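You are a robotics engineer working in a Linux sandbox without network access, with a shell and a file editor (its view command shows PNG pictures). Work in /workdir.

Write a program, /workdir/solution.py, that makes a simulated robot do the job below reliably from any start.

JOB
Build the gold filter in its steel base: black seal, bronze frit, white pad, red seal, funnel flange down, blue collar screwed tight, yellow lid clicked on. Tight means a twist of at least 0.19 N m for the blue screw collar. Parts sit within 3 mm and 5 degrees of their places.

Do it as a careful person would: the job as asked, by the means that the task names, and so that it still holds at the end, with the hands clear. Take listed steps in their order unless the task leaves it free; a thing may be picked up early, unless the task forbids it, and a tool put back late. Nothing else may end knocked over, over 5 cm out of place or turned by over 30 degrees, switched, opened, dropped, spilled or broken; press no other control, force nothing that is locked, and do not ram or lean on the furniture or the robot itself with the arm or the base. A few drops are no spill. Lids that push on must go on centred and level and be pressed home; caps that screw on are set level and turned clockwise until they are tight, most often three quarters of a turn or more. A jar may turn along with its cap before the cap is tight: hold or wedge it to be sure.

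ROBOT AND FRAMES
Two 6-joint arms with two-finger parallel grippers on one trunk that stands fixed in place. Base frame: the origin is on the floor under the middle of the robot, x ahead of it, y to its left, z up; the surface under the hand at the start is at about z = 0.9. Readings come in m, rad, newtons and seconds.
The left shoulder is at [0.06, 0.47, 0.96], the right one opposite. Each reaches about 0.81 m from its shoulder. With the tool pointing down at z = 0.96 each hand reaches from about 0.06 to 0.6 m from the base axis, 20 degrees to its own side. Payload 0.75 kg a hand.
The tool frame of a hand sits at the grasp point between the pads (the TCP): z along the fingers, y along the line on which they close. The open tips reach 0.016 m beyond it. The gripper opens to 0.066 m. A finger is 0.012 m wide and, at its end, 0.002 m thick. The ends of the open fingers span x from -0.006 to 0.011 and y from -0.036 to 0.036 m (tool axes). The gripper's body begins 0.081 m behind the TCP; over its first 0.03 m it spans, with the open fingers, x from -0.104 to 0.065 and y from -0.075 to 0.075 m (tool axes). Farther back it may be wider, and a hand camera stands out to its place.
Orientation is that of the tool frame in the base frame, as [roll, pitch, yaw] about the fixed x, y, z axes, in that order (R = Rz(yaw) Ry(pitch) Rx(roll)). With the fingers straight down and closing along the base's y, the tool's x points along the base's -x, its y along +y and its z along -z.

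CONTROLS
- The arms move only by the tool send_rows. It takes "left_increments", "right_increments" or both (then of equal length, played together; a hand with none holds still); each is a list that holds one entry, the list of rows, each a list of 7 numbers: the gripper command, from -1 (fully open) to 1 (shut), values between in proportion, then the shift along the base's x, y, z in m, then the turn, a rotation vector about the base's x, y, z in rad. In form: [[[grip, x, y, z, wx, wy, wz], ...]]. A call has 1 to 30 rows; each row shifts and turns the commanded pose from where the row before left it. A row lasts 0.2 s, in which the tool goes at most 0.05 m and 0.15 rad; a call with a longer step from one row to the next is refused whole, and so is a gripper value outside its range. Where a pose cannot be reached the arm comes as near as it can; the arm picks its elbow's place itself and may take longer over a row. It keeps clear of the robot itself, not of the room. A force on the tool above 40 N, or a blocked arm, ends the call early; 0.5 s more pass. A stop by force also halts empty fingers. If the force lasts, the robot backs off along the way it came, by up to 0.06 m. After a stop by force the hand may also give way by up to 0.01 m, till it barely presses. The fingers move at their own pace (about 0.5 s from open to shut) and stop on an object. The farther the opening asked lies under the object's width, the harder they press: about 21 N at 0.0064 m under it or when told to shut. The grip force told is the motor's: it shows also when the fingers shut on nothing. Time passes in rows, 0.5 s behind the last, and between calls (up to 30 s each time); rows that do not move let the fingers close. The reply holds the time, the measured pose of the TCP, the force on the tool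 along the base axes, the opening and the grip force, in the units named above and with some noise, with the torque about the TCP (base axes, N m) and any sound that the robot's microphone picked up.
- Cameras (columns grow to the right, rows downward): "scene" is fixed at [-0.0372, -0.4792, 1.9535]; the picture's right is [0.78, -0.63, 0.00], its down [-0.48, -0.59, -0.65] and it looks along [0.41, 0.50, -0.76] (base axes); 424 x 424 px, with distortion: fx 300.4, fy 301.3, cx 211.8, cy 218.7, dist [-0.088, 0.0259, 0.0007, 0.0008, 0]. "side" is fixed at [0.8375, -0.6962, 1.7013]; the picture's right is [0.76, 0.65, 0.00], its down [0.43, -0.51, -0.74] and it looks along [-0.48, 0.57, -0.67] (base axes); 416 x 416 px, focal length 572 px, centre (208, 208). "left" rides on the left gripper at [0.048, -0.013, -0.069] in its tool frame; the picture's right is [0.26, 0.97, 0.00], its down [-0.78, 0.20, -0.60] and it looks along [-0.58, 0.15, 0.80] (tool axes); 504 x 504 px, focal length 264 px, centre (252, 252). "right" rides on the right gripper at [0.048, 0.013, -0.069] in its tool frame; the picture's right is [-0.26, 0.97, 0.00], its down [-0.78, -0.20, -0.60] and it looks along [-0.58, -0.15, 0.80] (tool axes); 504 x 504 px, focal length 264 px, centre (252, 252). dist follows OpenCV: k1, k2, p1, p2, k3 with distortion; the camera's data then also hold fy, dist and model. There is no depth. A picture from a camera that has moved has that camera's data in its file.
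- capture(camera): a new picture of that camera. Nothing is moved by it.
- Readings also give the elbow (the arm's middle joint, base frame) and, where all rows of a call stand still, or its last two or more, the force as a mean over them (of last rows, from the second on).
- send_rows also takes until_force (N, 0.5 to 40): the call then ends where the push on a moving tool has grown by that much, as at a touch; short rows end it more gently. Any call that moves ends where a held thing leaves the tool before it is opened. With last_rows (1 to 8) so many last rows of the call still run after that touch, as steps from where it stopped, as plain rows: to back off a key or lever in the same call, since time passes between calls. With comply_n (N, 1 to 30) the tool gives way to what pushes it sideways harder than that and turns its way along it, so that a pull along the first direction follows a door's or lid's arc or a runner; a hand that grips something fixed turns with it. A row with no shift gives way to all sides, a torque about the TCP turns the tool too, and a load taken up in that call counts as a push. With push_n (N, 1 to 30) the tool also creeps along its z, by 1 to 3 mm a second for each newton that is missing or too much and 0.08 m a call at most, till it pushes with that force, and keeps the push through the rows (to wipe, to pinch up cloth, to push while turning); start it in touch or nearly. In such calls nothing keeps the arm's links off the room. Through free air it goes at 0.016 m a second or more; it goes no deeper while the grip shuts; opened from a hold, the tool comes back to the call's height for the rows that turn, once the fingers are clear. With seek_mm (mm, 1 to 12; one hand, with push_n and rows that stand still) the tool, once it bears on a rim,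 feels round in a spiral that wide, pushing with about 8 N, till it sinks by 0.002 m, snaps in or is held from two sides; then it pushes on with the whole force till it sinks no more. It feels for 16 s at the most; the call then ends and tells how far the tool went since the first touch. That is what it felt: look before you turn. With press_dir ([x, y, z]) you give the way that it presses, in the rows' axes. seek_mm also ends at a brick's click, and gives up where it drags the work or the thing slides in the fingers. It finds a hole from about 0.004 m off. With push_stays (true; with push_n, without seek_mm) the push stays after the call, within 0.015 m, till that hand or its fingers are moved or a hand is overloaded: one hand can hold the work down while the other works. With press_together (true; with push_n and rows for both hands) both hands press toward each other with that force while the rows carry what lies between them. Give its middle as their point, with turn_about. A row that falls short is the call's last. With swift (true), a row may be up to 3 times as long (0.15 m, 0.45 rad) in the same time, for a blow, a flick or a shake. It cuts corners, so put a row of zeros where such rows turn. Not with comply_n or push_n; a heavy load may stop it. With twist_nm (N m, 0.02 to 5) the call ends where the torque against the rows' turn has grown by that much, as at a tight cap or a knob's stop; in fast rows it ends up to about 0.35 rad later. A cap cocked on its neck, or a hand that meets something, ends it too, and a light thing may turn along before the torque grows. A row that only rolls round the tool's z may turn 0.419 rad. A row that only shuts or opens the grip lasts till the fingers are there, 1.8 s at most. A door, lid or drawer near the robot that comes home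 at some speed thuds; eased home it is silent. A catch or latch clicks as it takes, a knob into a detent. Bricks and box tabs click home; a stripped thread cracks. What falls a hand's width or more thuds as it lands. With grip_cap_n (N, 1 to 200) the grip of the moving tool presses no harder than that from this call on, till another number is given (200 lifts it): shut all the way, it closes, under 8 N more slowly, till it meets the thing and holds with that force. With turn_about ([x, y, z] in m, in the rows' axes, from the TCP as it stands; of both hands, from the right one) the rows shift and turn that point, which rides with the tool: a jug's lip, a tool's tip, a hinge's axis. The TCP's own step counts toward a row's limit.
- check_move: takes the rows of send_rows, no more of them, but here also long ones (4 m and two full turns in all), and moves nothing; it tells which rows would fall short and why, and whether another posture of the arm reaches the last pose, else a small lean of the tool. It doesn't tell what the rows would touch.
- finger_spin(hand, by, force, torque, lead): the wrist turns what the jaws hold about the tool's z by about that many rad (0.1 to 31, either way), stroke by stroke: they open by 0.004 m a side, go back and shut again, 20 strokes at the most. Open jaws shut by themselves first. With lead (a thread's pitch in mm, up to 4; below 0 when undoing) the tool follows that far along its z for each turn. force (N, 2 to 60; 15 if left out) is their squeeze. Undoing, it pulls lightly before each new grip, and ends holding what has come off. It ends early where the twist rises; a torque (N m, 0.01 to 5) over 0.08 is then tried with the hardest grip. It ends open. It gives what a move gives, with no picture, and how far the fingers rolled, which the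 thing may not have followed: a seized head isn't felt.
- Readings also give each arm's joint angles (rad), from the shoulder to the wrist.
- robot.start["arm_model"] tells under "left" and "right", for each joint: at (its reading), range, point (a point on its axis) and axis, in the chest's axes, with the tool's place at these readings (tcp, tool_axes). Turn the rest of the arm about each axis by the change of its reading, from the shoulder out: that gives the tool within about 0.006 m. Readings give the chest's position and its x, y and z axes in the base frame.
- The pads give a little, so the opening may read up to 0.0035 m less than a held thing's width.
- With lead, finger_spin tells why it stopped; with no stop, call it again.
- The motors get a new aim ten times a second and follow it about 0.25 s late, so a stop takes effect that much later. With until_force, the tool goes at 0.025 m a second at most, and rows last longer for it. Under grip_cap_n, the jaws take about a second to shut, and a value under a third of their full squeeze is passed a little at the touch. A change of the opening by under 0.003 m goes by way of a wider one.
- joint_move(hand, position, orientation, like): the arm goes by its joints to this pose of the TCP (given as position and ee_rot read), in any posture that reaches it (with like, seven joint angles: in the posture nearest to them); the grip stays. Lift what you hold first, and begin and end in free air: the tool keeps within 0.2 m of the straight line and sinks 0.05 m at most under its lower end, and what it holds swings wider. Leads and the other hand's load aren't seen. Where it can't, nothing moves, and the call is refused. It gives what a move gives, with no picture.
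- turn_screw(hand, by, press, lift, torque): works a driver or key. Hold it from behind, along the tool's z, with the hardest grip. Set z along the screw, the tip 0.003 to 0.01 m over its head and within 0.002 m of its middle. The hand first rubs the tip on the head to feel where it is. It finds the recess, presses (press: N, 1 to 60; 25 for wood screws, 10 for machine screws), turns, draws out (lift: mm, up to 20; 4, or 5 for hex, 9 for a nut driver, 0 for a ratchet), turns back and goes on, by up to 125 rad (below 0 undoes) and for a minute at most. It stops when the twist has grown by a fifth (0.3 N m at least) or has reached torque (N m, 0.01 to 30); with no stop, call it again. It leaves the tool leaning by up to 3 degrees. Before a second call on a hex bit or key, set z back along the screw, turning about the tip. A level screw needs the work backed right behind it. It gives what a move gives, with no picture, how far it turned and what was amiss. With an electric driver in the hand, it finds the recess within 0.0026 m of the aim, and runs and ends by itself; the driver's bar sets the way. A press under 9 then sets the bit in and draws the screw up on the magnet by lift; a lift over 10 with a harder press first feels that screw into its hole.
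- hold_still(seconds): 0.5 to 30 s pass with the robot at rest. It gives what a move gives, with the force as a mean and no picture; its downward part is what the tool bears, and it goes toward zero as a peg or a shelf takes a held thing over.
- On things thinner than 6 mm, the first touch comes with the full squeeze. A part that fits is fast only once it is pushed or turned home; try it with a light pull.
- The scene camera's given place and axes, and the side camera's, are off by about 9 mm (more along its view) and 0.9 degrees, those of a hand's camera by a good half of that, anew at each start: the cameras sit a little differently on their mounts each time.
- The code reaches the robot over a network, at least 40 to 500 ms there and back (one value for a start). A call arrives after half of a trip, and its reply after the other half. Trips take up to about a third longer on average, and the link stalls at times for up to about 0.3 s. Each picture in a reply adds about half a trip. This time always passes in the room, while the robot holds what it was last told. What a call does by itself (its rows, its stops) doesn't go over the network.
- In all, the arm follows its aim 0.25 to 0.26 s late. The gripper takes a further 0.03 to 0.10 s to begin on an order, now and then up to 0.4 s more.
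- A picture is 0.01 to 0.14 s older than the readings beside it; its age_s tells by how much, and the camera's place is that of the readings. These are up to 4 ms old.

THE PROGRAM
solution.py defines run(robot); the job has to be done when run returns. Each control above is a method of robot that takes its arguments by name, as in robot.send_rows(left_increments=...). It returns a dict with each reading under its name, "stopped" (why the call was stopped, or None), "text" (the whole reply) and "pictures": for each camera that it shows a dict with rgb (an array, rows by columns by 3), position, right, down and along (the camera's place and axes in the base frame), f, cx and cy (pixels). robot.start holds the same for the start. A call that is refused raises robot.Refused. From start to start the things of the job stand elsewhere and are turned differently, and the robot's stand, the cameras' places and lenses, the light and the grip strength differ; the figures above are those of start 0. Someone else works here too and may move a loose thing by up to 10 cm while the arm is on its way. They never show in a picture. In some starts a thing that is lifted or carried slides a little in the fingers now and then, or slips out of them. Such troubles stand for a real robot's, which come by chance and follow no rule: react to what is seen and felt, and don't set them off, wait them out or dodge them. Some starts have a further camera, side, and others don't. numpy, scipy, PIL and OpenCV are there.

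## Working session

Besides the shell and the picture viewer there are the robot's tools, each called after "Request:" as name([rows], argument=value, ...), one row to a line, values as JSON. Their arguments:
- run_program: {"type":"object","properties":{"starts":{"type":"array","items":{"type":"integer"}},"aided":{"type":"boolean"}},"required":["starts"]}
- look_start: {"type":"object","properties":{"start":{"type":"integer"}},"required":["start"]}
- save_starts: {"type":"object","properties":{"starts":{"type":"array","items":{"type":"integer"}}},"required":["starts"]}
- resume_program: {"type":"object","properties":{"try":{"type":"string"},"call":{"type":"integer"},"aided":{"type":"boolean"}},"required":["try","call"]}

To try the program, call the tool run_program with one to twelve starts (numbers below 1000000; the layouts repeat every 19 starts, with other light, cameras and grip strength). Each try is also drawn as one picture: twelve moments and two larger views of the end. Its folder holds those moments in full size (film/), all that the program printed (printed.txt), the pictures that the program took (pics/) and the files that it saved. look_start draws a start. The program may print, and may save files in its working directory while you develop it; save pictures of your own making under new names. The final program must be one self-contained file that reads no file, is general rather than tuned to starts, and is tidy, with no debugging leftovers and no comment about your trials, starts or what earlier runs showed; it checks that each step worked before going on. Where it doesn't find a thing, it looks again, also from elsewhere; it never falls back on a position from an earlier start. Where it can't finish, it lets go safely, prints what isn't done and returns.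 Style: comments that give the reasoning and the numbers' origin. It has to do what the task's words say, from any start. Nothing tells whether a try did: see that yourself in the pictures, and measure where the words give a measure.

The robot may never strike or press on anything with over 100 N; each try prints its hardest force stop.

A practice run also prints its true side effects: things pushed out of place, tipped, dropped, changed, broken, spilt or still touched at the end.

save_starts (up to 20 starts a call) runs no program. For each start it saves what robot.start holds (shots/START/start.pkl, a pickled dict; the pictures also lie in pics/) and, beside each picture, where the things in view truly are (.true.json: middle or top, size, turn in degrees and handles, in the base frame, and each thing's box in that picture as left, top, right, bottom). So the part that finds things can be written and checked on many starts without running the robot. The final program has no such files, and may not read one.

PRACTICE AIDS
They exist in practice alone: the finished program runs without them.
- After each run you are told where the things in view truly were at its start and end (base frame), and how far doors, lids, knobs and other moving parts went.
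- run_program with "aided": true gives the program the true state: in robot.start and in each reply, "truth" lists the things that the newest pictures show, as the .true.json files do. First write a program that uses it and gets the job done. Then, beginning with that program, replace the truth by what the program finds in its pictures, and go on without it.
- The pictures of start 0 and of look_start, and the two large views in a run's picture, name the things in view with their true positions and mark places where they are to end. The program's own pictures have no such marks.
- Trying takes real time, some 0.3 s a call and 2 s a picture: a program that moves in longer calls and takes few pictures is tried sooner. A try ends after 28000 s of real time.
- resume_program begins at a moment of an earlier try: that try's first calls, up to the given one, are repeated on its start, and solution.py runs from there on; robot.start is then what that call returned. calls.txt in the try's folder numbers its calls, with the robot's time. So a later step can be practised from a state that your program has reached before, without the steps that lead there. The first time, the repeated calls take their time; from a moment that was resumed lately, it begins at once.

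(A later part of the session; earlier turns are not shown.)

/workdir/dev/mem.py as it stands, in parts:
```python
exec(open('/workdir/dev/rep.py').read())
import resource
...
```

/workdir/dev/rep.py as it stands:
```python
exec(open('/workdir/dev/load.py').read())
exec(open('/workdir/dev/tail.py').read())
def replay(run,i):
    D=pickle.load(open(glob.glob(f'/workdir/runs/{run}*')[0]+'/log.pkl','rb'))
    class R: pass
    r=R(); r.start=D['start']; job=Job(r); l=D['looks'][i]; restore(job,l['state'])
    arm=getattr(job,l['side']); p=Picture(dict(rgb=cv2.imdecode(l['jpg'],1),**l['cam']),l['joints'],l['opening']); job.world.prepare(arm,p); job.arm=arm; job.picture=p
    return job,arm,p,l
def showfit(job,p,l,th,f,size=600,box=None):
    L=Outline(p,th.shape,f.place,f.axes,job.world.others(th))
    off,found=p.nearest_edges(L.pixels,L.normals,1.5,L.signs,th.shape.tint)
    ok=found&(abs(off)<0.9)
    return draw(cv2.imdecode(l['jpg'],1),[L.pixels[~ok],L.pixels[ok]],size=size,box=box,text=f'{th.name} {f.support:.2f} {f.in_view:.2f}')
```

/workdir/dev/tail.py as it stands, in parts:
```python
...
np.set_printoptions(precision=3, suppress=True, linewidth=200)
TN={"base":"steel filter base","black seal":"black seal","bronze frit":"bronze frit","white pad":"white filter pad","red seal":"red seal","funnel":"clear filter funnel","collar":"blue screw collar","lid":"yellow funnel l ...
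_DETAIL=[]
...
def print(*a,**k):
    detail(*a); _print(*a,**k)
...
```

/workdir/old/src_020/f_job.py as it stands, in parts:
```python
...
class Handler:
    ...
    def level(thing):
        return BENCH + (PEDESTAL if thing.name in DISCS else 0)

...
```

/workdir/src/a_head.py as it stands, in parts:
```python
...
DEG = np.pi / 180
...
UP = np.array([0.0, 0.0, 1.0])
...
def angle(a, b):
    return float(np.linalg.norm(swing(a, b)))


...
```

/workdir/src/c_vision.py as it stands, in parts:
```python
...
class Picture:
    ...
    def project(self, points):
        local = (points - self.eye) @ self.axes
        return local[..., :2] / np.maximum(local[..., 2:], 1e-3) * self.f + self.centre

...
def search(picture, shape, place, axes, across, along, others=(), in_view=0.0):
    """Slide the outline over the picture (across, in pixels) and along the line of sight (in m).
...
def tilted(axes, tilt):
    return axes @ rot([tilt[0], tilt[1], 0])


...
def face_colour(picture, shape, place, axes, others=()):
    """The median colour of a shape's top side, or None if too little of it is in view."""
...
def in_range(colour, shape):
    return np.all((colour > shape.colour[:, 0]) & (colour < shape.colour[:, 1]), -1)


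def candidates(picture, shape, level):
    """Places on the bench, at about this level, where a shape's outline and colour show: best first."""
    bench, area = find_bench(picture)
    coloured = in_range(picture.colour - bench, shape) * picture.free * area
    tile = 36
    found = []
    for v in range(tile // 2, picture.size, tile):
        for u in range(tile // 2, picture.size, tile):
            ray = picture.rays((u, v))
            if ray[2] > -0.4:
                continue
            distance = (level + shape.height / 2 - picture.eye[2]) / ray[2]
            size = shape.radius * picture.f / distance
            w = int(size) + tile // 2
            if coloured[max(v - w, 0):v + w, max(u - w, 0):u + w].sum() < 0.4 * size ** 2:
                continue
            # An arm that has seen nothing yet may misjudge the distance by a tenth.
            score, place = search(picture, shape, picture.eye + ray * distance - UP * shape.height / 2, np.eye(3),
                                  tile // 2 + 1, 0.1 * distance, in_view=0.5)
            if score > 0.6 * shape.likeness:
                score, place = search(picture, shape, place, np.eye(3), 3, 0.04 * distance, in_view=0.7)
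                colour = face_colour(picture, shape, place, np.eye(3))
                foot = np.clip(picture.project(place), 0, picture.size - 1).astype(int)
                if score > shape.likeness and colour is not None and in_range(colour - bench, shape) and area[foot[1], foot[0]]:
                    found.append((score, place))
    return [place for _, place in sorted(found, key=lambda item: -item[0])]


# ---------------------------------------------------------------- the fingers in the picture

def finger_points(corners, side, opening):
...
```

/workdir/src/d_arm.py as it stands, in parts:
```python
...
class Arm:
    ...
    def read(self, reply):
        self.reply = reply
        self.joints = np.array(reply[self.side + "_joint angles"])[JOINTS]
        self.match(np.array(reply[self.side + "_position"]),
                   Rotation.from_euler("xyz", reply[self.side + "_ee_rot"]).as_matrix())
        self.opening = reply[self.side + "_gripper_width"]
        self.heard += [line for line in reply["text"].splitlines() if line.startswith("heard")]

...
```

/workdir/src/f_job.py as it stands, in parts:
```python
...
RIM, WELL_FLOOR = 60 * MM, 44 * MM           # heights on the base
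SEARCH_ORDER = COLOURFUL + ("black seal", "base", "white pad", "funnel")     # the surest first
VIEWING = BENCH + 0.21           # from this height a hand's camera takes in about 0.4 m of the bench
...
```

View /workdir/view/a.png

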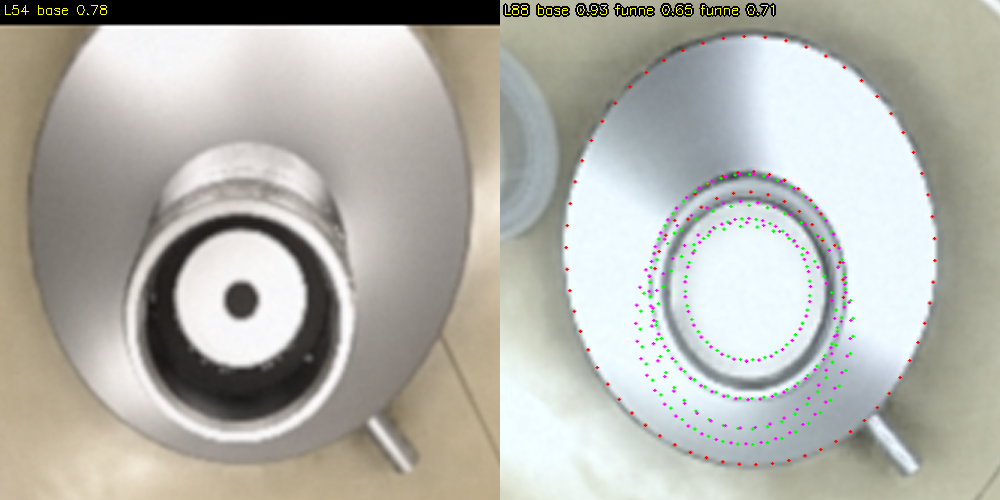

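```bash
cd /workdir && python - <<'E'
def sub(f,a,b):
    s=open(f).read(); assert s.count(a)==1,(f,a,s.count(a)); open(f,'w').write(s.replace(a,b))
# vision: candidates for parts that may lean
sub('src/c_vision.py','''def candidates(picture, shape, level):
    """Places on the bench, at about this level, where a shape's outline and colour show: best first."""''','''def candidates(picture, shape, level, tilts):
    """Poses on the bench, at about this level and one of these tilts, at which a shape's outline and colour show: best first."""''')
sub('src/c_vision.py','''            if score > 0.6 * shape.likeness:
                score, place = search(picture, shape, place, np.eye(3), 3, 0.04 * distance, in_view=0.7)
                colour = face_colour(picture, shape, place, np.eye(3))
                foot = np.clip(picture.project(place), 0, picture.size - 1).astype(int)
                if score > shape.likeness and colour is not None and in_range(colour - bench, shape) and area[foot[1], foot[0]]:
                    found.append((score, place))
    return [place for _, place in sorted(found, key=lambda item: -item[0])]
''','''            if score > 0.6 * shape.likeness:
                middle = place + UP * shape.height / 2
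                poses = [tilted(np.eye(3), tilt) for tilt in tilts]
                score, place, axes = max(((*search(picture, shape, middle - axes[:, 2] * shape.height / 2, axes, 4, 0.05 * distance,
                                                   in_view=0.7), axes) for axes in poses), key=lambda item: item[0])
                colour = face_colour(picture, shape, place, axes)
                foot = np.clip(picture.project(place), 0, picture.size - 1).astype(int)
                if score > shape.likeness and colour is not None and in_range(colour - bench, shape) and area[foot[1], foot[0]]:
                    found.append((score, place, axes))
    return [pose for _, *pose in sorted(found, key=lambda item: -item[0])]
''')
E
cat > dev/lost.py <<'E'
exec(open('/workdir/dev/rep.py').read())
ANY=[(0,0)]+[tuple(t*DEG*np.array([np.cos(a),np.sin(a)])) for t,n in ((12,6),(25,10),(40,12)) for a in np.arange(n)*2*np.pi/n]
for run,name in (('035_start40','white pad'),('035_start40','red seal'),('035_start42','white pad'),('035_start43','red seal'),('035_start44','bronze frit'),('035_start44','collar'),('035_start41','black seal'),('035_start39','red seal')):
    D=pickle.load(open(f'/workdir/runs/{run}/log.pkl','rb')); M=pickle.load(open(f'/workdir/runs/{run}/marks.pkl','rb'))
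    n0=M['recover '+name]['n']
    I=[i for i,l in enumerate(D['looks']) if l['n']>n0 and not l['state']['things'][name]['known']][:4]
    for i in I:
        job,arm,p,l=replay(run,i); th=job.things[name]; t=time.time()
        C=candidates(p,th.shape,th.level[0],ANY); tt=l['truth'].get(TN[name])
        print(run,name,i,'%.1fs'%(time.time()-t),[(c[0].round(3).tolist(),round(angle(c[1][:,2],UP)/DEG)) for c in C[:3]],tt and (tt['centre'],tt['tilt']))
E
python dev/lost.py
```

```text
035_start40 white pad 55 0.3s [([0.362, 0.002, 0.901], 0), ([0.359, 0.0, 0.906], 0), ([0.358, -0.001, 0.909], 0)] ([0.363, 0.003, 0.905], 11)
035_start40 white pad 58 0.3s [([0.362, 0.004, 0.908], 25), ([0.357, 0.005, 0.921], 12)] ([0.363, 0.003, 0.905], 11)
035_start40 white pad 61 0.3s [([0.355, 0.003, 0.918], 0), ([0.359, 0.002, 0.907], 12)] ([0.363, 0.003, 0.905], 11)
035_start40 white pad 64 0.3s [([0.358, 0.002, 0.906], 25)] ([0.363, 0.003, 0.905], 11)
035_start40 red seal 81 0.1s [([0.392, 0.006, 0.891], 25)] ([0.389, 0.003, 0.91], 152)
035_start40 red seal 82 0.1s [] ([0.389, 0.003, 0.91], 152)
035_start40 red seal 83 0.1s [([0.386, 0.003, 0.903], 25), ([0.392, 0.005, 0.894], 25)] ([0.389, 0.003, 0.91], 152)
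035_start40 red seal 84 0.1s [([0.392, 0.008, 0.887], 12)] ([0.389, 0.003, 0.91], 152)
035_start42 white pad 50 0.3s [] None
035_start42 white pad 51 0.2s [] None
035_start42 white pad 52 0.2s [] None
035_start42 white pad 53 0.2s [] None
035_start43 red seal 71 0.0s [] ([0.428, 0.039, 0.914], 24)
035_start43 red seal 72 0.0s [] ([0.428, 0.039, 0.914], 24)
035_start43 red seal 73 0.0s [] ([0.428, 0.039, 0.914], 24)
035_start43 red seal 74 0.0s [] ([0.428, 0.039, 0.914], 24)
035_start44 bronze frit 30 0.1s [([0.52, 0.115, 0.882], 12)] ([0.498, 0.111, 0.905], 9)
035_start44 bronze frit 33 0.1s [([0.498, 0.108, 0.904], 12), ([0.509, 0.107, 0.892], 12)] ([0.498, 0.111, 0.905], 9)
035_start44 bronze frit 36 0.1s [([0.503, 0.109, 0.901], 12)] ([0.498, 0.111, 0.905], 9)
035_start44 bronze frit 39 0.1s [([0.497, 0.108, 0.908], 12), ([0.507, 0.107, 0.897], 12)] ([0.498, 0.111, 0.905], 9)
035_start44 collar 108 0.1s [] ([0.448, -0.021, 0.926], 42)
035_start44 collar 109 0.1s [] ([0.448, -0.021, 0.926], 42)
035_start44 collar 110 0.1s [] ([0.448, -0.021, 0.926], 42)
035_start44 collar 111 0.1s [] ([0.448, -0.021, 0.926], 42)
035_start41 black seal 11 0.2s [] ([0.355, 0.031, 0.919], 90)
035_start41 black seal 12 0.1s [] ([0.355, 0.031, 0.919], 90)
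035_start41 black seal 13 0.2s [] ([0.355, 0.031, 0.919], 90)
035_start41 black seal 14 0.1s [] ([0.355, 0.031, 0.919], 90)
035_start39 red seal 62 0.1s [([0.315, 0.116, 0.91], 0)] ([0.318, 0.121, 0.904], 172)
035_start39 red seal 65 0.2s [([0.315, 0.119, 0.92], 0), ([0.315, 0.119, 0.92], 0)] ([0.318, 0.121, 0.904], 172)
035_start39 red seal 68 0.1s [([0.314, 0.118, 0.92], 0), ([0.316, 0.118, 0.906], 0)] ([0.318, 0.121, 0.904], 172)
035_start39 red seal 71 0.2s [([0.316, 0.118, 0.908], 0), ([0.316, 0.118, 0.907], 0)] ([0.318, 0.121, 0.904], 172)
```

```bash
cd /workdir && ls && wc -l src/*.py && cat src/a_head.py src/b_shapes.py
```

```text
build.py
dev
old
pics
runs
shots
solution.py
src
start0
tools
view
   59 src/a_head.py
   84 src/b_shapes.py
  371 src/c_vision.py
  235 src/d_arm.py
  170 src/e_world.py
  307 src/f_job.py
  428 src/g_steps.py
 1654 total
"""Assemble the gold filter in its steel base with two soft-jointed arms.

The joint readings put the hand millimetres and degrees from where it is, and the discs
have under a millimetre of play in the well. So all is steered by the hand cameras: every
part is a body of revolution whose outline is fitted to the picture, and one Kalman filter
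turns these fits into the places of the parts and the errors of the joints.
"""
import copy

import cv2
import numpy as np
from scipy.spatial.transform import Rotation

MM = 0.001
DEG = np.pi / 180
BENCH = 0.9                      # height of the bench, from the task's description
UP = np.array([0.0, 0.0, 1.0])


class Trouble(Exception):
    """A step failed in a way that trying again does not mend."""


class Setback(Exception):
    """A step failed, but the part can be looked for and the step begun anew."""


def rot(vector):
    return cv2.Rodrigues(np.asarray(vector, float))[0]


def rotvec(R):
    return Rotation.from_matrix(R).as_rotvec()


def unit(v):
    return v / np.linalg.norm(v, axis=-1, keepdims=True)


def flat(v):
    """Length of the level part of a vector."""
    return float(np.hypot(v[0], v[1]))


def swing(a, b):
    """Rotation vector of the shortest turn from direction a to direction b."""
    cross = np.cross(a, b)
    sine = np.linalg.norm(cross)
    return cross * (np.arctan2(sine, a @ b) / max(sine, 1e-12))


def angle(a, b):
    return float(np.linalg.norm(swing(a, b)))


def tool_axes(heading, tilt):
    """Fingers down, then tilted about their closing line to point along the heading."""
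    return rot(UP * heading) @ rot([0, -tilt, 0]) @ np.diag([-1.0, 1.0, -1.0])


# ---------------------------------------------------------------- the parts

NEAR, FAR, ALL = 1, -1, 0        # which half of a circle, seen from the camera
OUTLINE, HOLE, CREASE = 1, -1, 0  # the part lies inside an edge, outside it, or on both sides


class Shape:
    """A body of revolution, given in mm from the middle of its underside.

    rings: circular edges (radius, height, half, kind); walls: upright outlines (radius, from, to);
    solids: hollow cylinders that hide things (bore, radius, from, to); face: a circle on its top side.
    Colours are (lightness, red - green, yellow - blue) in log units, less those of the bench:
    colour holds their lower and upper bounds on the face, tint the way in which the part
    stands out from whatever is behind it.
    """

    def __init__(self, radius, height, rings, walls, solids, face, colour, tint, clear=False):
        self.radius, self.height = radius * MM, height * MM
        self.rings = [(r * MM, z * MM, half, kind) for r, z, half, kind in rings]
        self.walls = np.array(walls, float) * MM
        self.solids = np.array(solids, float) * MM
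        self.face = np.array(face, float) * MM
        self.colour = np.array(colour, float)
        self.tint, self.clear = tint, clear
        self.held = self
        # The edge strength that makes a candidate: steel and clear plastic show fainter edges.
        self.likeness = 0.6 if height > 30 else 0.88

    def carrying(self, other, height):
        """This shape, partly hidden by another one that sits on its axis at this height."""
        laden = copy.copy(self)
        laden.solids = np.vstack([self.solids, other.solids + (0, 0, height, height)])
        return laden


def disc(radius, height, bore, colour, tint):
    rings = [(radius, height, FAR, OUTLINE), (radius, 0, NEAR, OUTLINE)]
    creases = [(radius, height, NEAR, CREASE)]
    if bore:
        rings += [(bore, height, NEAR, HOLE), (bore, 0, FAR, HOLE)]
        creases += [(bore, height, FAR, CREASE)]
    body = ([], [(bore, radius, 0, height)], (16 if bore else 12, height), colour)
    shape = Shape(radius, height, rings, *body, tint)
    # From as near as in the fingers, the edges of its top side show too, and must not be taken for the outline.
    shape.held = Shape(radius, height, rings + creases, *body, tint)
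    # The well's wall mirrors a disc that lies in it, so there its edges are sought without regard to its tint.
    shape.sunk = Shape(radius, height, rings, *body, None)
    return shape


# The edges as they show in close views from several sides (light parts look a little larger than dark ones).
SHAPES = {
    "black seal": disc(18.28, 3, 13.35, [(-1.6, -0.5), (-0.2, 0.08), (-0.4, -0.05)], (-1.2, 0, 0)),
    "bronze frit": disc(18.57, 4, 0, [(-1.1, -0.2), (0.16, 0.4), (0.3, 0.85)], (-0.2, 0.7, 0.7)),
    "white pad": disc(18.72, 2, 0, [(0.08, 0.8), (-0.18, 0.04), (-0.4, -0.06)], (2.0, 0, 0)),
    "red seal": disc(18.28, 3, 13.35, [(-1.0, 0.0), (0.45, 1.2), (0.0, 0.65)], (0, 1.4, 0)),
    "base": Shape(50, 60,
                  [(49.25, 24, FAR, CREASE), (49.35, 24.4, NEAR, CREASE), (50, 2.5, NEAR, CREASE),
                   (23.1, 28, NEAR, CREASE), (22.65, 60.2, FAR, CREASE), (20.7, 60, NEAR, CREASE),
                   (19.25, 58.6, ALL, CREASE), (19.25, 44.1, FAR, CREASE), (3.9, 44.1, ALL, CREASE)],
                  [(50, 4, 21), (23.1, 30, 43)],
                  [(0, 49, 0, 24), (0, 22.9, 0, 44), (19.25, 22.8, 44, 58.5), (20.6, 22.5, 58, 60)],
                  (42, 24), [(-0.7, 0.6), (-0.15, 0.02), (-0.35, -0.09)], None),
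    "funnel": Shape(22.5, 60,
                    [(19.9, 60, FAR, OUTLINE), (20, 59.8, NEAR, CREASE), (16.95, 60, ALL, CREASE),
                     (22.5, 8.3, FAR, OUTLINE), (22.5, 4.9, NEAR, OUTLINE),
                     (14.6, 8.9, NEAR, HOLE), (14.6, 4.5, FAR, HOLE)],
                    [(20, 25, 57)], [(0, 20, 4, 60)],
                    (18.5, 8), [(-0.4, 0.3), (-0.15, 0.02), (-0.3, -0.09)], (0, -3, -8), clear=True),
    "collar": Shape(28.5, 20,
                    [(28.15, 20, FAR, OUTLINE), (20.55, 20, NEAR, HOLE), (20.55, 20, FAR, CREASE),
                     (28.5, 0.45, NEAR, OUTLINE), (23.7, 0.45, FAR, HOLE)],
                    [(28.9, 3, 14)], [(23.9, 28.1, 1, 16.1), (20.55, 28.1, 16.1, 20)],
                    (24, 20), [(-1.2, 0.2), (-0.6, 0.0), (-1.6, -0.5)], (0, 0, -1.0)),
    "lid": Shape(23.5, 12,
                 [(23.35, 12, FAR, OUTLINE), (23.35, 12, NEAR, CREASE), (23.4, 0.5, NEAR, OUTLINE)],
                 [(23.5, 2, 9)], [(0, 23.3, 1, 12)],
                 (14, 12), [(-0.5, 0.3), (-0.1, 0.19), (0.35, 1.7)], (0, 0, 1.0)),
}
DISCS = ("black seal", "bronze frit", "white pad", "red seal")
COLOURFUL = ("collar", "red seal", "bronze frit", "lid")
PEDESTAL = 15 * MM               # the discs lie on posts of this height
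```

```bash
cd /workdir && cat src/c_vision.py
```

```text
# ---------------------------------------------------------------- pictures

FEATURES = np.array([[1 / 3, 1, 0.5], [1 / 3, -1, 0.5], [1 / 3, 0, -1]], np.float32)
WAYS = 16                        # edge directions told apart in the coarse search


def log_colour(rgb):
    # The 8 keeps the grain of dark pixels from passing for colour.
    return np.log(np.maximum(rgb, 0) + 8) @ FEATURES


class Picture:
    """One picture of a hand camera, with the joints and the opening at which it was taken."""

    def __init__(self, data, joints, opening):
        self.joints, self.opening = joints, opening
        self.f = data["f"]
        self.centre = np.array([data["cx"], data["cy"]]) - 0.5
        self.rgb = cv2.GaussianBlur(data["rgb"].astype(np.float32), (0, 0), 0.7)
        self.size = self.rgb.shape[0]
        self.colour = log_colour(cv2.GaussianBlur(self.rgb, (0, 0), 0.8))
        self.slope = [cv2.Sobel(self.colour, -1, *d) / 8 for d in ((1, 0), (0, 1))]
        steps = self.contrast(self.rgb[:, 2:] - self.rgb[:, :-2]) / 2
        self.grain = max(float(np.median(steps)), 0.3)
        self.free = np.ones((self.size, self.size), np.uint8)
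        self.eye, self.axes = np.zeros(3), np.eye(3)
        self.maps = {}

    @staticmethod
    def contrast(step):
        # Colour counts more than lightness: it has less grain, and shadows do not change it.
        return np.linalg.norm((step @ FEATURES) * np.float32([1, 1.2, 1.5]), axis=-1)

    def project(self, points):
        local = (points - self.eye) @ self.axes
        return local[..., :2] / np.maximum(local[..., 2:], 1e-3) * self.f + self.centre

    def rays(self, pixels):
        xy = (np.asarray(pixels, float) - self.centre) / self.f
        return unit(np.concatenate([xy, np.ones_like(xy[..., :1])], -1) @ self.axes.T)

    def shows(self, pixels):
        """Which pixels lie in the picture and clear of the fingers."""
        inside = (pixels.min(-1) > 3) & (pixels.max(-1) < self.size - 4)
        at = np.clip(pixels, 0, self.size - 1).round().astype(int)
        return inside & (self.free[at[..., 1], at[..., 0]] > 0)

    def colour_at(self, pixels):
        at = np.clip(pixels, 0, self.size - 1).round().astype(int)
        return self.colour[at[..., 1], at[..., 0]]

    def nearest_edges(self, pixels, normals, reach, signs, tint, lenience=0.0):
        """For each point, how far along its normal the likeliest edge lies, and whether there is one.

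        An edge across which the tint changes the wrong way counts by the lenience (0 to 1).
        """
        t = np.arange(-np.ceil(reach) - 1, np.ceil(reach) + 1.1, 0.5)
        across = (pixels[:, None] + normals[:, None] * t[:, None]).astype(np.float32)
        along = (normals[:, None, ::-1] * [-1, 1]).astype(np.float32)
        profile = sum(cv2.remap(self.rgb, across + k * along, None, cv2.INTER_CUBIC,
                                borderMode=cv2.BORDER_REPLICATE) for k in (-1.5, -0.5, 0.5, 1.5)) / 4
        slope = self.contrast(profile[:, 2:] - profile[:, :-2])
        before, here, after = slope[:, :-2], slope[:, 1:-1], slope[:, 2:]
        peak = (here >= before) & (here > after) & (here > 2 * self.grain) & (abs(t[2:-2]) <= reach)
        merit = peak * np.minimum(here, 15) * np.exp(-(t[2:-2] / reach) ** 2)
        if tint is not None:
            tinted = log_colour(profile) @ np.float32(tint)
            merit *= np.where((tinted[:, :-4] - tinted[:, 4:]) * signs[:, None] >= 0, 1, lenience)
        best = (np.arange(len(pixels)), merit.argmax(1))
        bend = np.minimum(before - 2 * here + after, -1e-6)[best]
        offset = t[2:-2][best[1]] + 0.25 * (before - after)[best] / bend
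        found = merit[best] > 0
        return np.where(found, offset, 0), found

    def edge_map(self, way, tint):
        """Between -100 and 100: how much each pixel is an edge facing this way. Clutter averages to 0."""
        key = (way if tint else way % (WAYS // 2), tint)
        if key not in self.maps:
            c, s = np.cos(2 * np.pi * way / WAYS).item(), np.sin(2 * np.pi * way / WAYS).item()
            du, dv = self.slope
            if tint:
                strength = -((du * c + dv * s) @ np.float32(tint)) / 0.12
            else:
                weight = np.float32([1, 4, 4])
                strength = (np.sqrt((du * c + dv * s) ** 2 @ weight) - np.sqrt((dv * c - du * s) ** 2 @ weight)) / 0.035
            self.maps[key] = np.pad((np.clip(strength, -1, 1) * 100 * self.free).round().astype(np.int8), self.size // 4)
        return self.maps[key]


def covered(points, eye, solids):
    """Which points these hollow cylinders hide from the eye (all in their frame)."""
    margin = -0.3 * MM           # so that a surface does not hide the edges that lie on it
    ray = points - eye
    rise = np.where(abs(ray[:, 2]) < 1e-9, 1e-9, ray[:, 2])
    closest = -(ray[:, :2] @ eye[:2]) / np.maximum((ray[:, :2] ** 2).sum(1), 1e-12)
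    hidden = np.zeros(len(points), bool)

    def radius(t):
        return np.linalg.norm(eye[:2] + ray[:, :2] * t[:, None], axis=1)

    for bore, outer, low, high in solids:
        a, b = (low - margin - eye[2]) / rise, (high + margin - eye[2]) / rise
        enter, leave = np.maximum(np.minimum(a, b), 0), np.minimum(np.maximum(a, b), 1)
        hidden |= ((enter < leave) & (radius(np.clip(closest, enter, leave)) < outer + margin)
                   & (np.maximum(radius(enter), radius(leave)) > (bore - margin if bore else -1)))
    return hidden


class Outline:
    """The edge points of a shape at a pose that the picture should show.

    change holds how far each moves along its normal, in pixels, for a shift of the shape
    and for a tilt about its own x and y. others are the (shape, place, axes) that may hide it.
    """

    def __init__(self, picture, shape, place, axes, others=(), spacing=3.0):
        eye = (picture.eye - place) @ axes
        facing = np.arctan2(eye[1], eye[0])
        per_metre = picture.f / np.linalg.norm(eye) / spacing
        parts = []
        for r, z, half, kind in shape.rings:
            side = np.arccos(min(r / max(flat(eye), 1e-6), 1))
            first, span = {NEAR: (-side, 2 * side), FAR: (side, 2 * (np.pi - side)), ALL: (0, 2 * np.pi)}[half]
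            count = int(min(r * span * per_metre, 10 * span))
            parts.append((facing + first + span * (np.arange(count) + 0.5) / max(count, 1), r, z, 0, kind))
        for r, low, high in shape.walls:
            side = np.arccos(min(r / max(flat(eye), 1e-6), 1))
            count = int(min((high - low) * per_metre * np.sin(side) * flat(eye) / np.linalg.norm(eye), 20))
            for turn in (-side, side):
                parts.append((np.full(count, facing + turn), r, np.linspace(low, high, count), 1, OUTLINE))
        table = np.vstack([np.stack(np.broadcast_arrays(*part, k), 1) for k, part in enumerate(parts)])
        turn, r, z, upright, kind, group = table.T
        outward = np.stack([np.cos(turn), np.sin(turn), 0 * turn], 1)
        local = outward * r[:, None] + UP * z[:, None]
        tangent = np.where(upright[:, None] > 0, UP, np.cross(UP, outward)) @ axes.T
        arms = local @ axes.T
        points = place + arms

        # The plane through the eye and the edge gives the edge's normal in the picture.
        plane = np.cross(points - picture.eye, tangent)
        plane *= np.where((plane * (outward @ axes.T)).sum(1) < 0, -1, 1)[:, None]
        plane /= np.maximum(np.linalg.norm(plane @ picture.axes[:, :2], axis=1), 1e-12)[:, None]
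        depth = (points - picture.eye) @ picture.axes[:, 2]
        shift = plane * (picture.f / np.maximum(depth, 1e-3))[:, None]
        pixels = picture.project(points)

        keep = depth > 0.02
        if not shape.clear:
            keep &= ~covered(local, eye, shape.solids)
        self.whole = int(keep.sum())
        keep &= picture.shows(pixels)
        for other, at, turned in others:
            keep &= ~covered((points - at) @ turned, (picture.eye - at) @ turned, other.solids)
        self.pixels = pixels[keep]
        self.normals = (plane @ picture.axes[:, :2])[keep]
        self.change = np.hstack([shift, np.cross(arms, shift) @ axes[:, :2]])[keep]
        self.signs = kind[keep] * (shape.tint is not None)
        self.groups = group[keep].astype(int)


def search(picture, shape, place, axes, across, along, others=(), in_view=0.0):
    """Slide the outline over the picture (across, in pixels) and along the line of sight (in m).

    Returns the best mean edge strength (1 at most) and the place that gave it.
    """
    middle = axes[:, 2] * shape.height / 2
    sight = place + middle - picture.eye
    distance = np.linalg.norm(sight)
    step = distance ** 2 / (picture.f * max(shape.radius, shape.height / 2))   # one pixel of size
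    steps = int(along / step + 0.5)
    w, pad = int(np.ceil(across)), picture.size // 4
    best = (-1.0, place)
    for k in range(-steps, steps + 1):
        scale = 1 + k * step / distance
        line = Outline(picture, shape, picture.eye + sight * scale - middle, axes, others)
        if len(line.pixels) < max(12, in_view * line.whole):
            continue
        ways = np.round(np.arctan2(line.normals[:, 1], line.normals[:, 0]) / (2 * np.pi) * WAYS).astype(int)
        total = np.zeros((2 * w + 1, 2 * w + 1), np.int32)
        for (u, v), way, sign in zip(line.pixels.round().astype(int) + pad, ways, line.signs):
            way = (way + (WAYS // 2 if sign < 0 else 0)) % WAYS
            total += picture.edge_map(way, shape.tint if sign else None)[v - w:v + w + 1, u - w:u + w + 1]
        v, u = np.unravel_index(total.argmax(), total.shape)
        score = total[v, u] / len(line.pixels) / 100
        if score > best[0]:
            ray = picture.rays(picture.project(place + middle) + (u - w, v - w))
            best = (float(score), picture.eye + ray * distance * scale - middle)
    return best


def tilted(axes, tilt):
    return axes @ rot([tilt[0], tilt[1], 0])


def robust_step(change, offsets, prior, pull, scale):
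    """Least squares with a prior, in which stray edges lose their say (Cauchy weights)."""
    step = np.zeros(change.shape[1])
    for _ in range(4):
        weight = 1 / (1 + ((offsets - change @ step) / scale) ** 2) / max(scale, 0.6) ** 2
        information = change.T @ (change * weight[:, None]) + prior
        step = np.linalg.solve(information, change.T @ (weight * offsets) - prior @ pull)
    return step, information


class Fit:
    """Refines a pose on the picture's edges, from a start near it and under a prior about (place, axes).

    Gives the correction (shift, tilt), its covariance, the share of the outline that is in view,
    and the support: the share of that which lies on an edge.
    """

    def __init__(self, picture, shape, place, axes, covariance, start, others, lenience):
        self.correction, self.covariance = np.array(start, float), covariance
        self.support = self.in_view = self.surprise = 0.0
        # Blur and shading move each edge as a whole by some 0.3 pixels: that is estimated along.
        edges = len(shape.rings) + 2 * len(shape.walls)
        prior = np.eye(5 + edges) / 0.3 ** 2
        prior[:5, :5] = np.linalg.inv(covariance)
        for reach in (3.5, 3, 2, 2, 1.5):
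            self.place, self.axes = place + self.correction[:3], tilted(axes, self.correction[3:])
            line = Outline(picture, shape, self.place, self.axes, others)
            if len(line.pixels) < 12:
                return
            offsets, found = picture.nearest_edges(line.pixels, line.normals, reach, line.signs, shape.tint, lenience)
            change = np.hstack([line.change, np.eye(edges)[line.groups]])
            step, information = robust_step(change[found], offsets[found], prior,
                                            np.r_[self.correction, np.zeros(edges)], reach / 3)
            self.correction += step[:5]
        self.place, self.axes = place + self.correction[:3], tilted(axes, self.correction[3:])
        self.covariance = np.linalg.inv(information)[:5, :5]
        self.in_view = len(found) / line.whole
        self.support = float(np.mean(found & (abs(offsets - line.change @ step[:5]) < 0.9)))
        self.surprise = float(np.sqrt(self.correction @ prior[:5, :5] @ self.correction))


def face_colour(picture, shape, place, axes, others=()):
    """The median colour of a shape's top side, or None if too little of it is in view."""
    turn = np.linspace(0, 2 * np.pi, 40, endpoint=False)
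    points = place + np.stack([np.cos(turn), np.sin(turn), 0 * turn], 1) @ axes.T * shape.face[0] + axes[:, 2] * shape.face[1]
    pixels = picture.project(points)
    keep = picture.shows(pixels)
    for other, at, turned in others:
        keep &= ~covered((points - at) @ turned, (picture.eye - at) @ turned, other.solids)
    return np.median(picture.colour_at(pixels[keep]), 0) if keep.sum() >= 8 else None


def find_bench(picture):
    """The bench's colour and the area that it spans: the convex hull of the large beige patches."""
    colours = picture.colour[::4, ::4][picture.free[::4, ::4] > 0]
    colours = colours[colours[:, 0] > np.percentile(colours[:, 0], 35)]
    colours = colours[colours[:, 2] < np.median(colours[:, 2]) + 0.45]           # not the lid or the frit
    bench = np.median(colours[colours[:, 2] > np.percentile(colours[:, 2], 90) - 0.08], 0)
    beige = np.all(abs(picture.colour - bench) < (0.45, 0.06, 0.08), -1) * picture.free
    beige = cv2.morphologyEx(beige, cv2.MORPH_OPEN, np.ones((9, 9), np.uint8))
    _, labels, stats, _ = cv2.connectedComponentsWithStats(beige)
    large = np.flatnonzero(stats[1:, cv2.CC_STAT_AREA] > 1500) + 1
    area = np.zeros_like(beige)
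    if len(large):
        cv2.fillConvexPoly(area, cv2.convexHull(cv2.findNonZero(np.isin(labels, large).astype(np.uint8))), 1)
    return bench, area


def find_post(picture):
    """The near corner of the hood's left post: it stands out by 0.07 m where the dark worktop behind the bench ends."""
    ground = np.stack(np.mgrid[0.35:0.75:0.003, -0.15:0.55:0.003], -1)
    pixels = picture.project(np.insert(ground, 2, BENCH, -1))
    dark = picture.shows(pixels) & (picture.colour_at(pixels)[..., 0] < find_bench(picture)[0][0] - 0.75)
    dark = cv2.morphologyEx(dark.astype(np.uint8), cv2.MORPH_OPEN, np.ones((7, 7), np.uint8))
    count, labels, stats, _ = cv2.connectedComponentsWithStats(dark)
    if count < 2:
        return None
    worktop = ground[labels == stats[1:, cv2.CC_STAT_AREA].argmax() + 1]
    return worktop[(worktop @ (-1, 1)).argmax()] - (0.07, 0)


def in_range(colour, shape):
    return np.all((colour > shape.colour[:, 0]) & (colour < shape.colour[:, 1]), -1)


def candidates(picture, shape, level, tilts):
    """Poses on the bench, at about this level and one of these tilts, at which a shape's outline and colour show: best first."""
    bench, area = find_bench(picture)
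    coloured = in_range(picture.colour - bench, shape) * picture.free * area
    tile = 36
    found = []
    for v in range(tile // 2, picture.size, tile):
        for u in range(tile // 2, picture.size, tile):
            ray = picture.rays((u, v))
            if ray[2] > -0.4:
                continue
            distance = (level + shape.height / 2 - picture.eye[2]) / ray[2]
            size = shape.radius * picture.f / distance
            w = int(size) + tile // 2
            if coloured[max(v - w, 0):v + w, max(u - w, 0):u + w].sum() < 0.4 * size ** 2:
                continue
            # An arm that has seen nothing yet may misjudge the distance by a tenth.
            score, place = search(picture, shape, picture.eye + ray * distance - UP * shape.height / 2, np.eye(3),
                                  tile // 2 + 1, 0.1 * distance, in_view=0.5)
            if score > 0.6 * shape.likeness:
                middle = place + UP * shape.height / 2
                poses = [tilted(np.eye(3), tilt) for tilt in tilts]
                score, place, axes = max(((*search(picture, shape, middle - axes[:, 2] * shape.height / 2, axes, 4, 0.05 * distance,
                                                   in_view=0.7), axes) for axes in poses), key=lambda item: item[0])
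                colour = face_colour(picture, shape, place, axes)
                foot = np.clip(picture.project(place), 0, picture.size - 1).astype(int)
                if score > shape.likeness and colour is not None and in_range(colour - bench, shape) and area[foot[1], foot[0]]:
                    found.append((score, place, axes))
    return [pose for _, *pose in sorted(found, key=lambda item: -item[0])]


# ---------------------------------------------------------------- the fingers in the picture

def finger_points(corners, side, opening):
    """Points of one finger (mm; y counts from its inner face) in the tool frame."""
    points = np.array(corners, float) * MM
    points[:, 1] = side * (points[:, 1] + opening / 2)
    return points


# Corners of a finger in the tool frame, fitted to its edges at six openings.
TIP_NEAR, TIP_OUTER, TIP_FAR = (8.4, 0, 16), (8.4, 1.7, 16), (-1.4, 0, 15.7)
ROOT_FAR, ROOT_OUTER = (-14.25, 3.55, -20), (15.5, 17.75, -20)
FINGER_HULL = [TIP_NEAR, TIP_OUTER, TIP_FAR, (-1.4, 2, 16), ROOT_OUTER, (17, 0, -20),
               (-30, 6, -62), (-30, 38, -62), (26, 40, -55), (26, 0, -55)]


def mask_fingers(picture, mount):
    """Marks the pixels that the fingers may cover."""
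    picture.eye, picture.axes = mount
    for side in (1, -1):
        hull = cv2.convexHull(picture.project(finger_points(FINGER_HULL, side, picture.opening)).round().astype(np.int32))
        cv2.fillConvexPoly(picture.free, hull, 0)
    picture.free = cv2.erode(picture.free, np.ones((7, 7), np.uint8))


def fit_mount(pictures, eye, axes):
    """The camera's true place and axes in the tool frame, from the edges of the open fingers in its pictures."""
    picture = pictures[0]
    points, lines = [], []
    for side in (1, -1):
        inside = finger_points([(2, 6, -10)], side, picture.opening)[0]
        for a, b, count in ((TIP_NEAR, TIP_FAR, 8), (TIP_FAR, ROOT_FAR, 24), (TIP_OUTER, ROOT_OUTER, 24)):
            a, b = finger_points([a, b], side, picture.opening)
            points += list(np.linspace(a, b, count + 2)[1:-1])
            lines += [(b - a) * np.sign(np.cross(a - eye, b - a) @ (a - inside))] * count
    points = np.array(points)

    def edges(moved):
        picture.eye, picture.axes = eye + moved[:3], rot(moved[3:]) @ axes
        rays = points - picture.eye
        plane = np.cross(rays, lines)
        plane /= np.linalg.norm(plane @ picture.axes[:, :2], axis=1)[:, None]
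        shift = plane * (picture.f / (rays @ picture.axes[:, 2]))[:, None]
        return picture.project(points), plane @ picture.axes[:, :2], -np.hstack([shift, np.cross(rays, shift)])

    # Try every offset up to 18 mm for the one that has dark fingers inside the edges and light outside.
    normals = edges(np.zeros(6))[1]
    grid = np.mgrid[-18:18.1:1.5, -18:18.1:1.5, -18:18.1:1.5].reshape(3, -1).T * MM
    pixels = picture.project(points - grid[:, None])
    score = sum(np.clip(p.colour_at(pixels + 4 * normals)[..., 0] - p.colour_at(pixels - 4 * normals)[..., 0], -1, 1).sum(1)
                for p in pictures)
    moved = np.r_[grid[score.argmax()], 0, 0, 0]
    prior = np.diag(np.repeat([1 / (5 * MM), 1 / (0.35 * DEG)], 3) ** 2)    # the mount's scatter
    for reach in (7, 6, 4, 3, 2, 2, 1.5):
        pixels, normals, change = edges(moved)
        offsets, found = map(np.concatenate, zip(*(
            p.nearest_edges(pixels, normals, reach, np.ones(len(pixels)), (-1, 0, 0)) for p in pictures)))
        moved += robust_step(np.tile(change, (len(pictures), 1))[found], offsets[found], prior, moved, reach / 3)[0]
    return eye + moved[:3], rot(moved[3:]) @ axes
```

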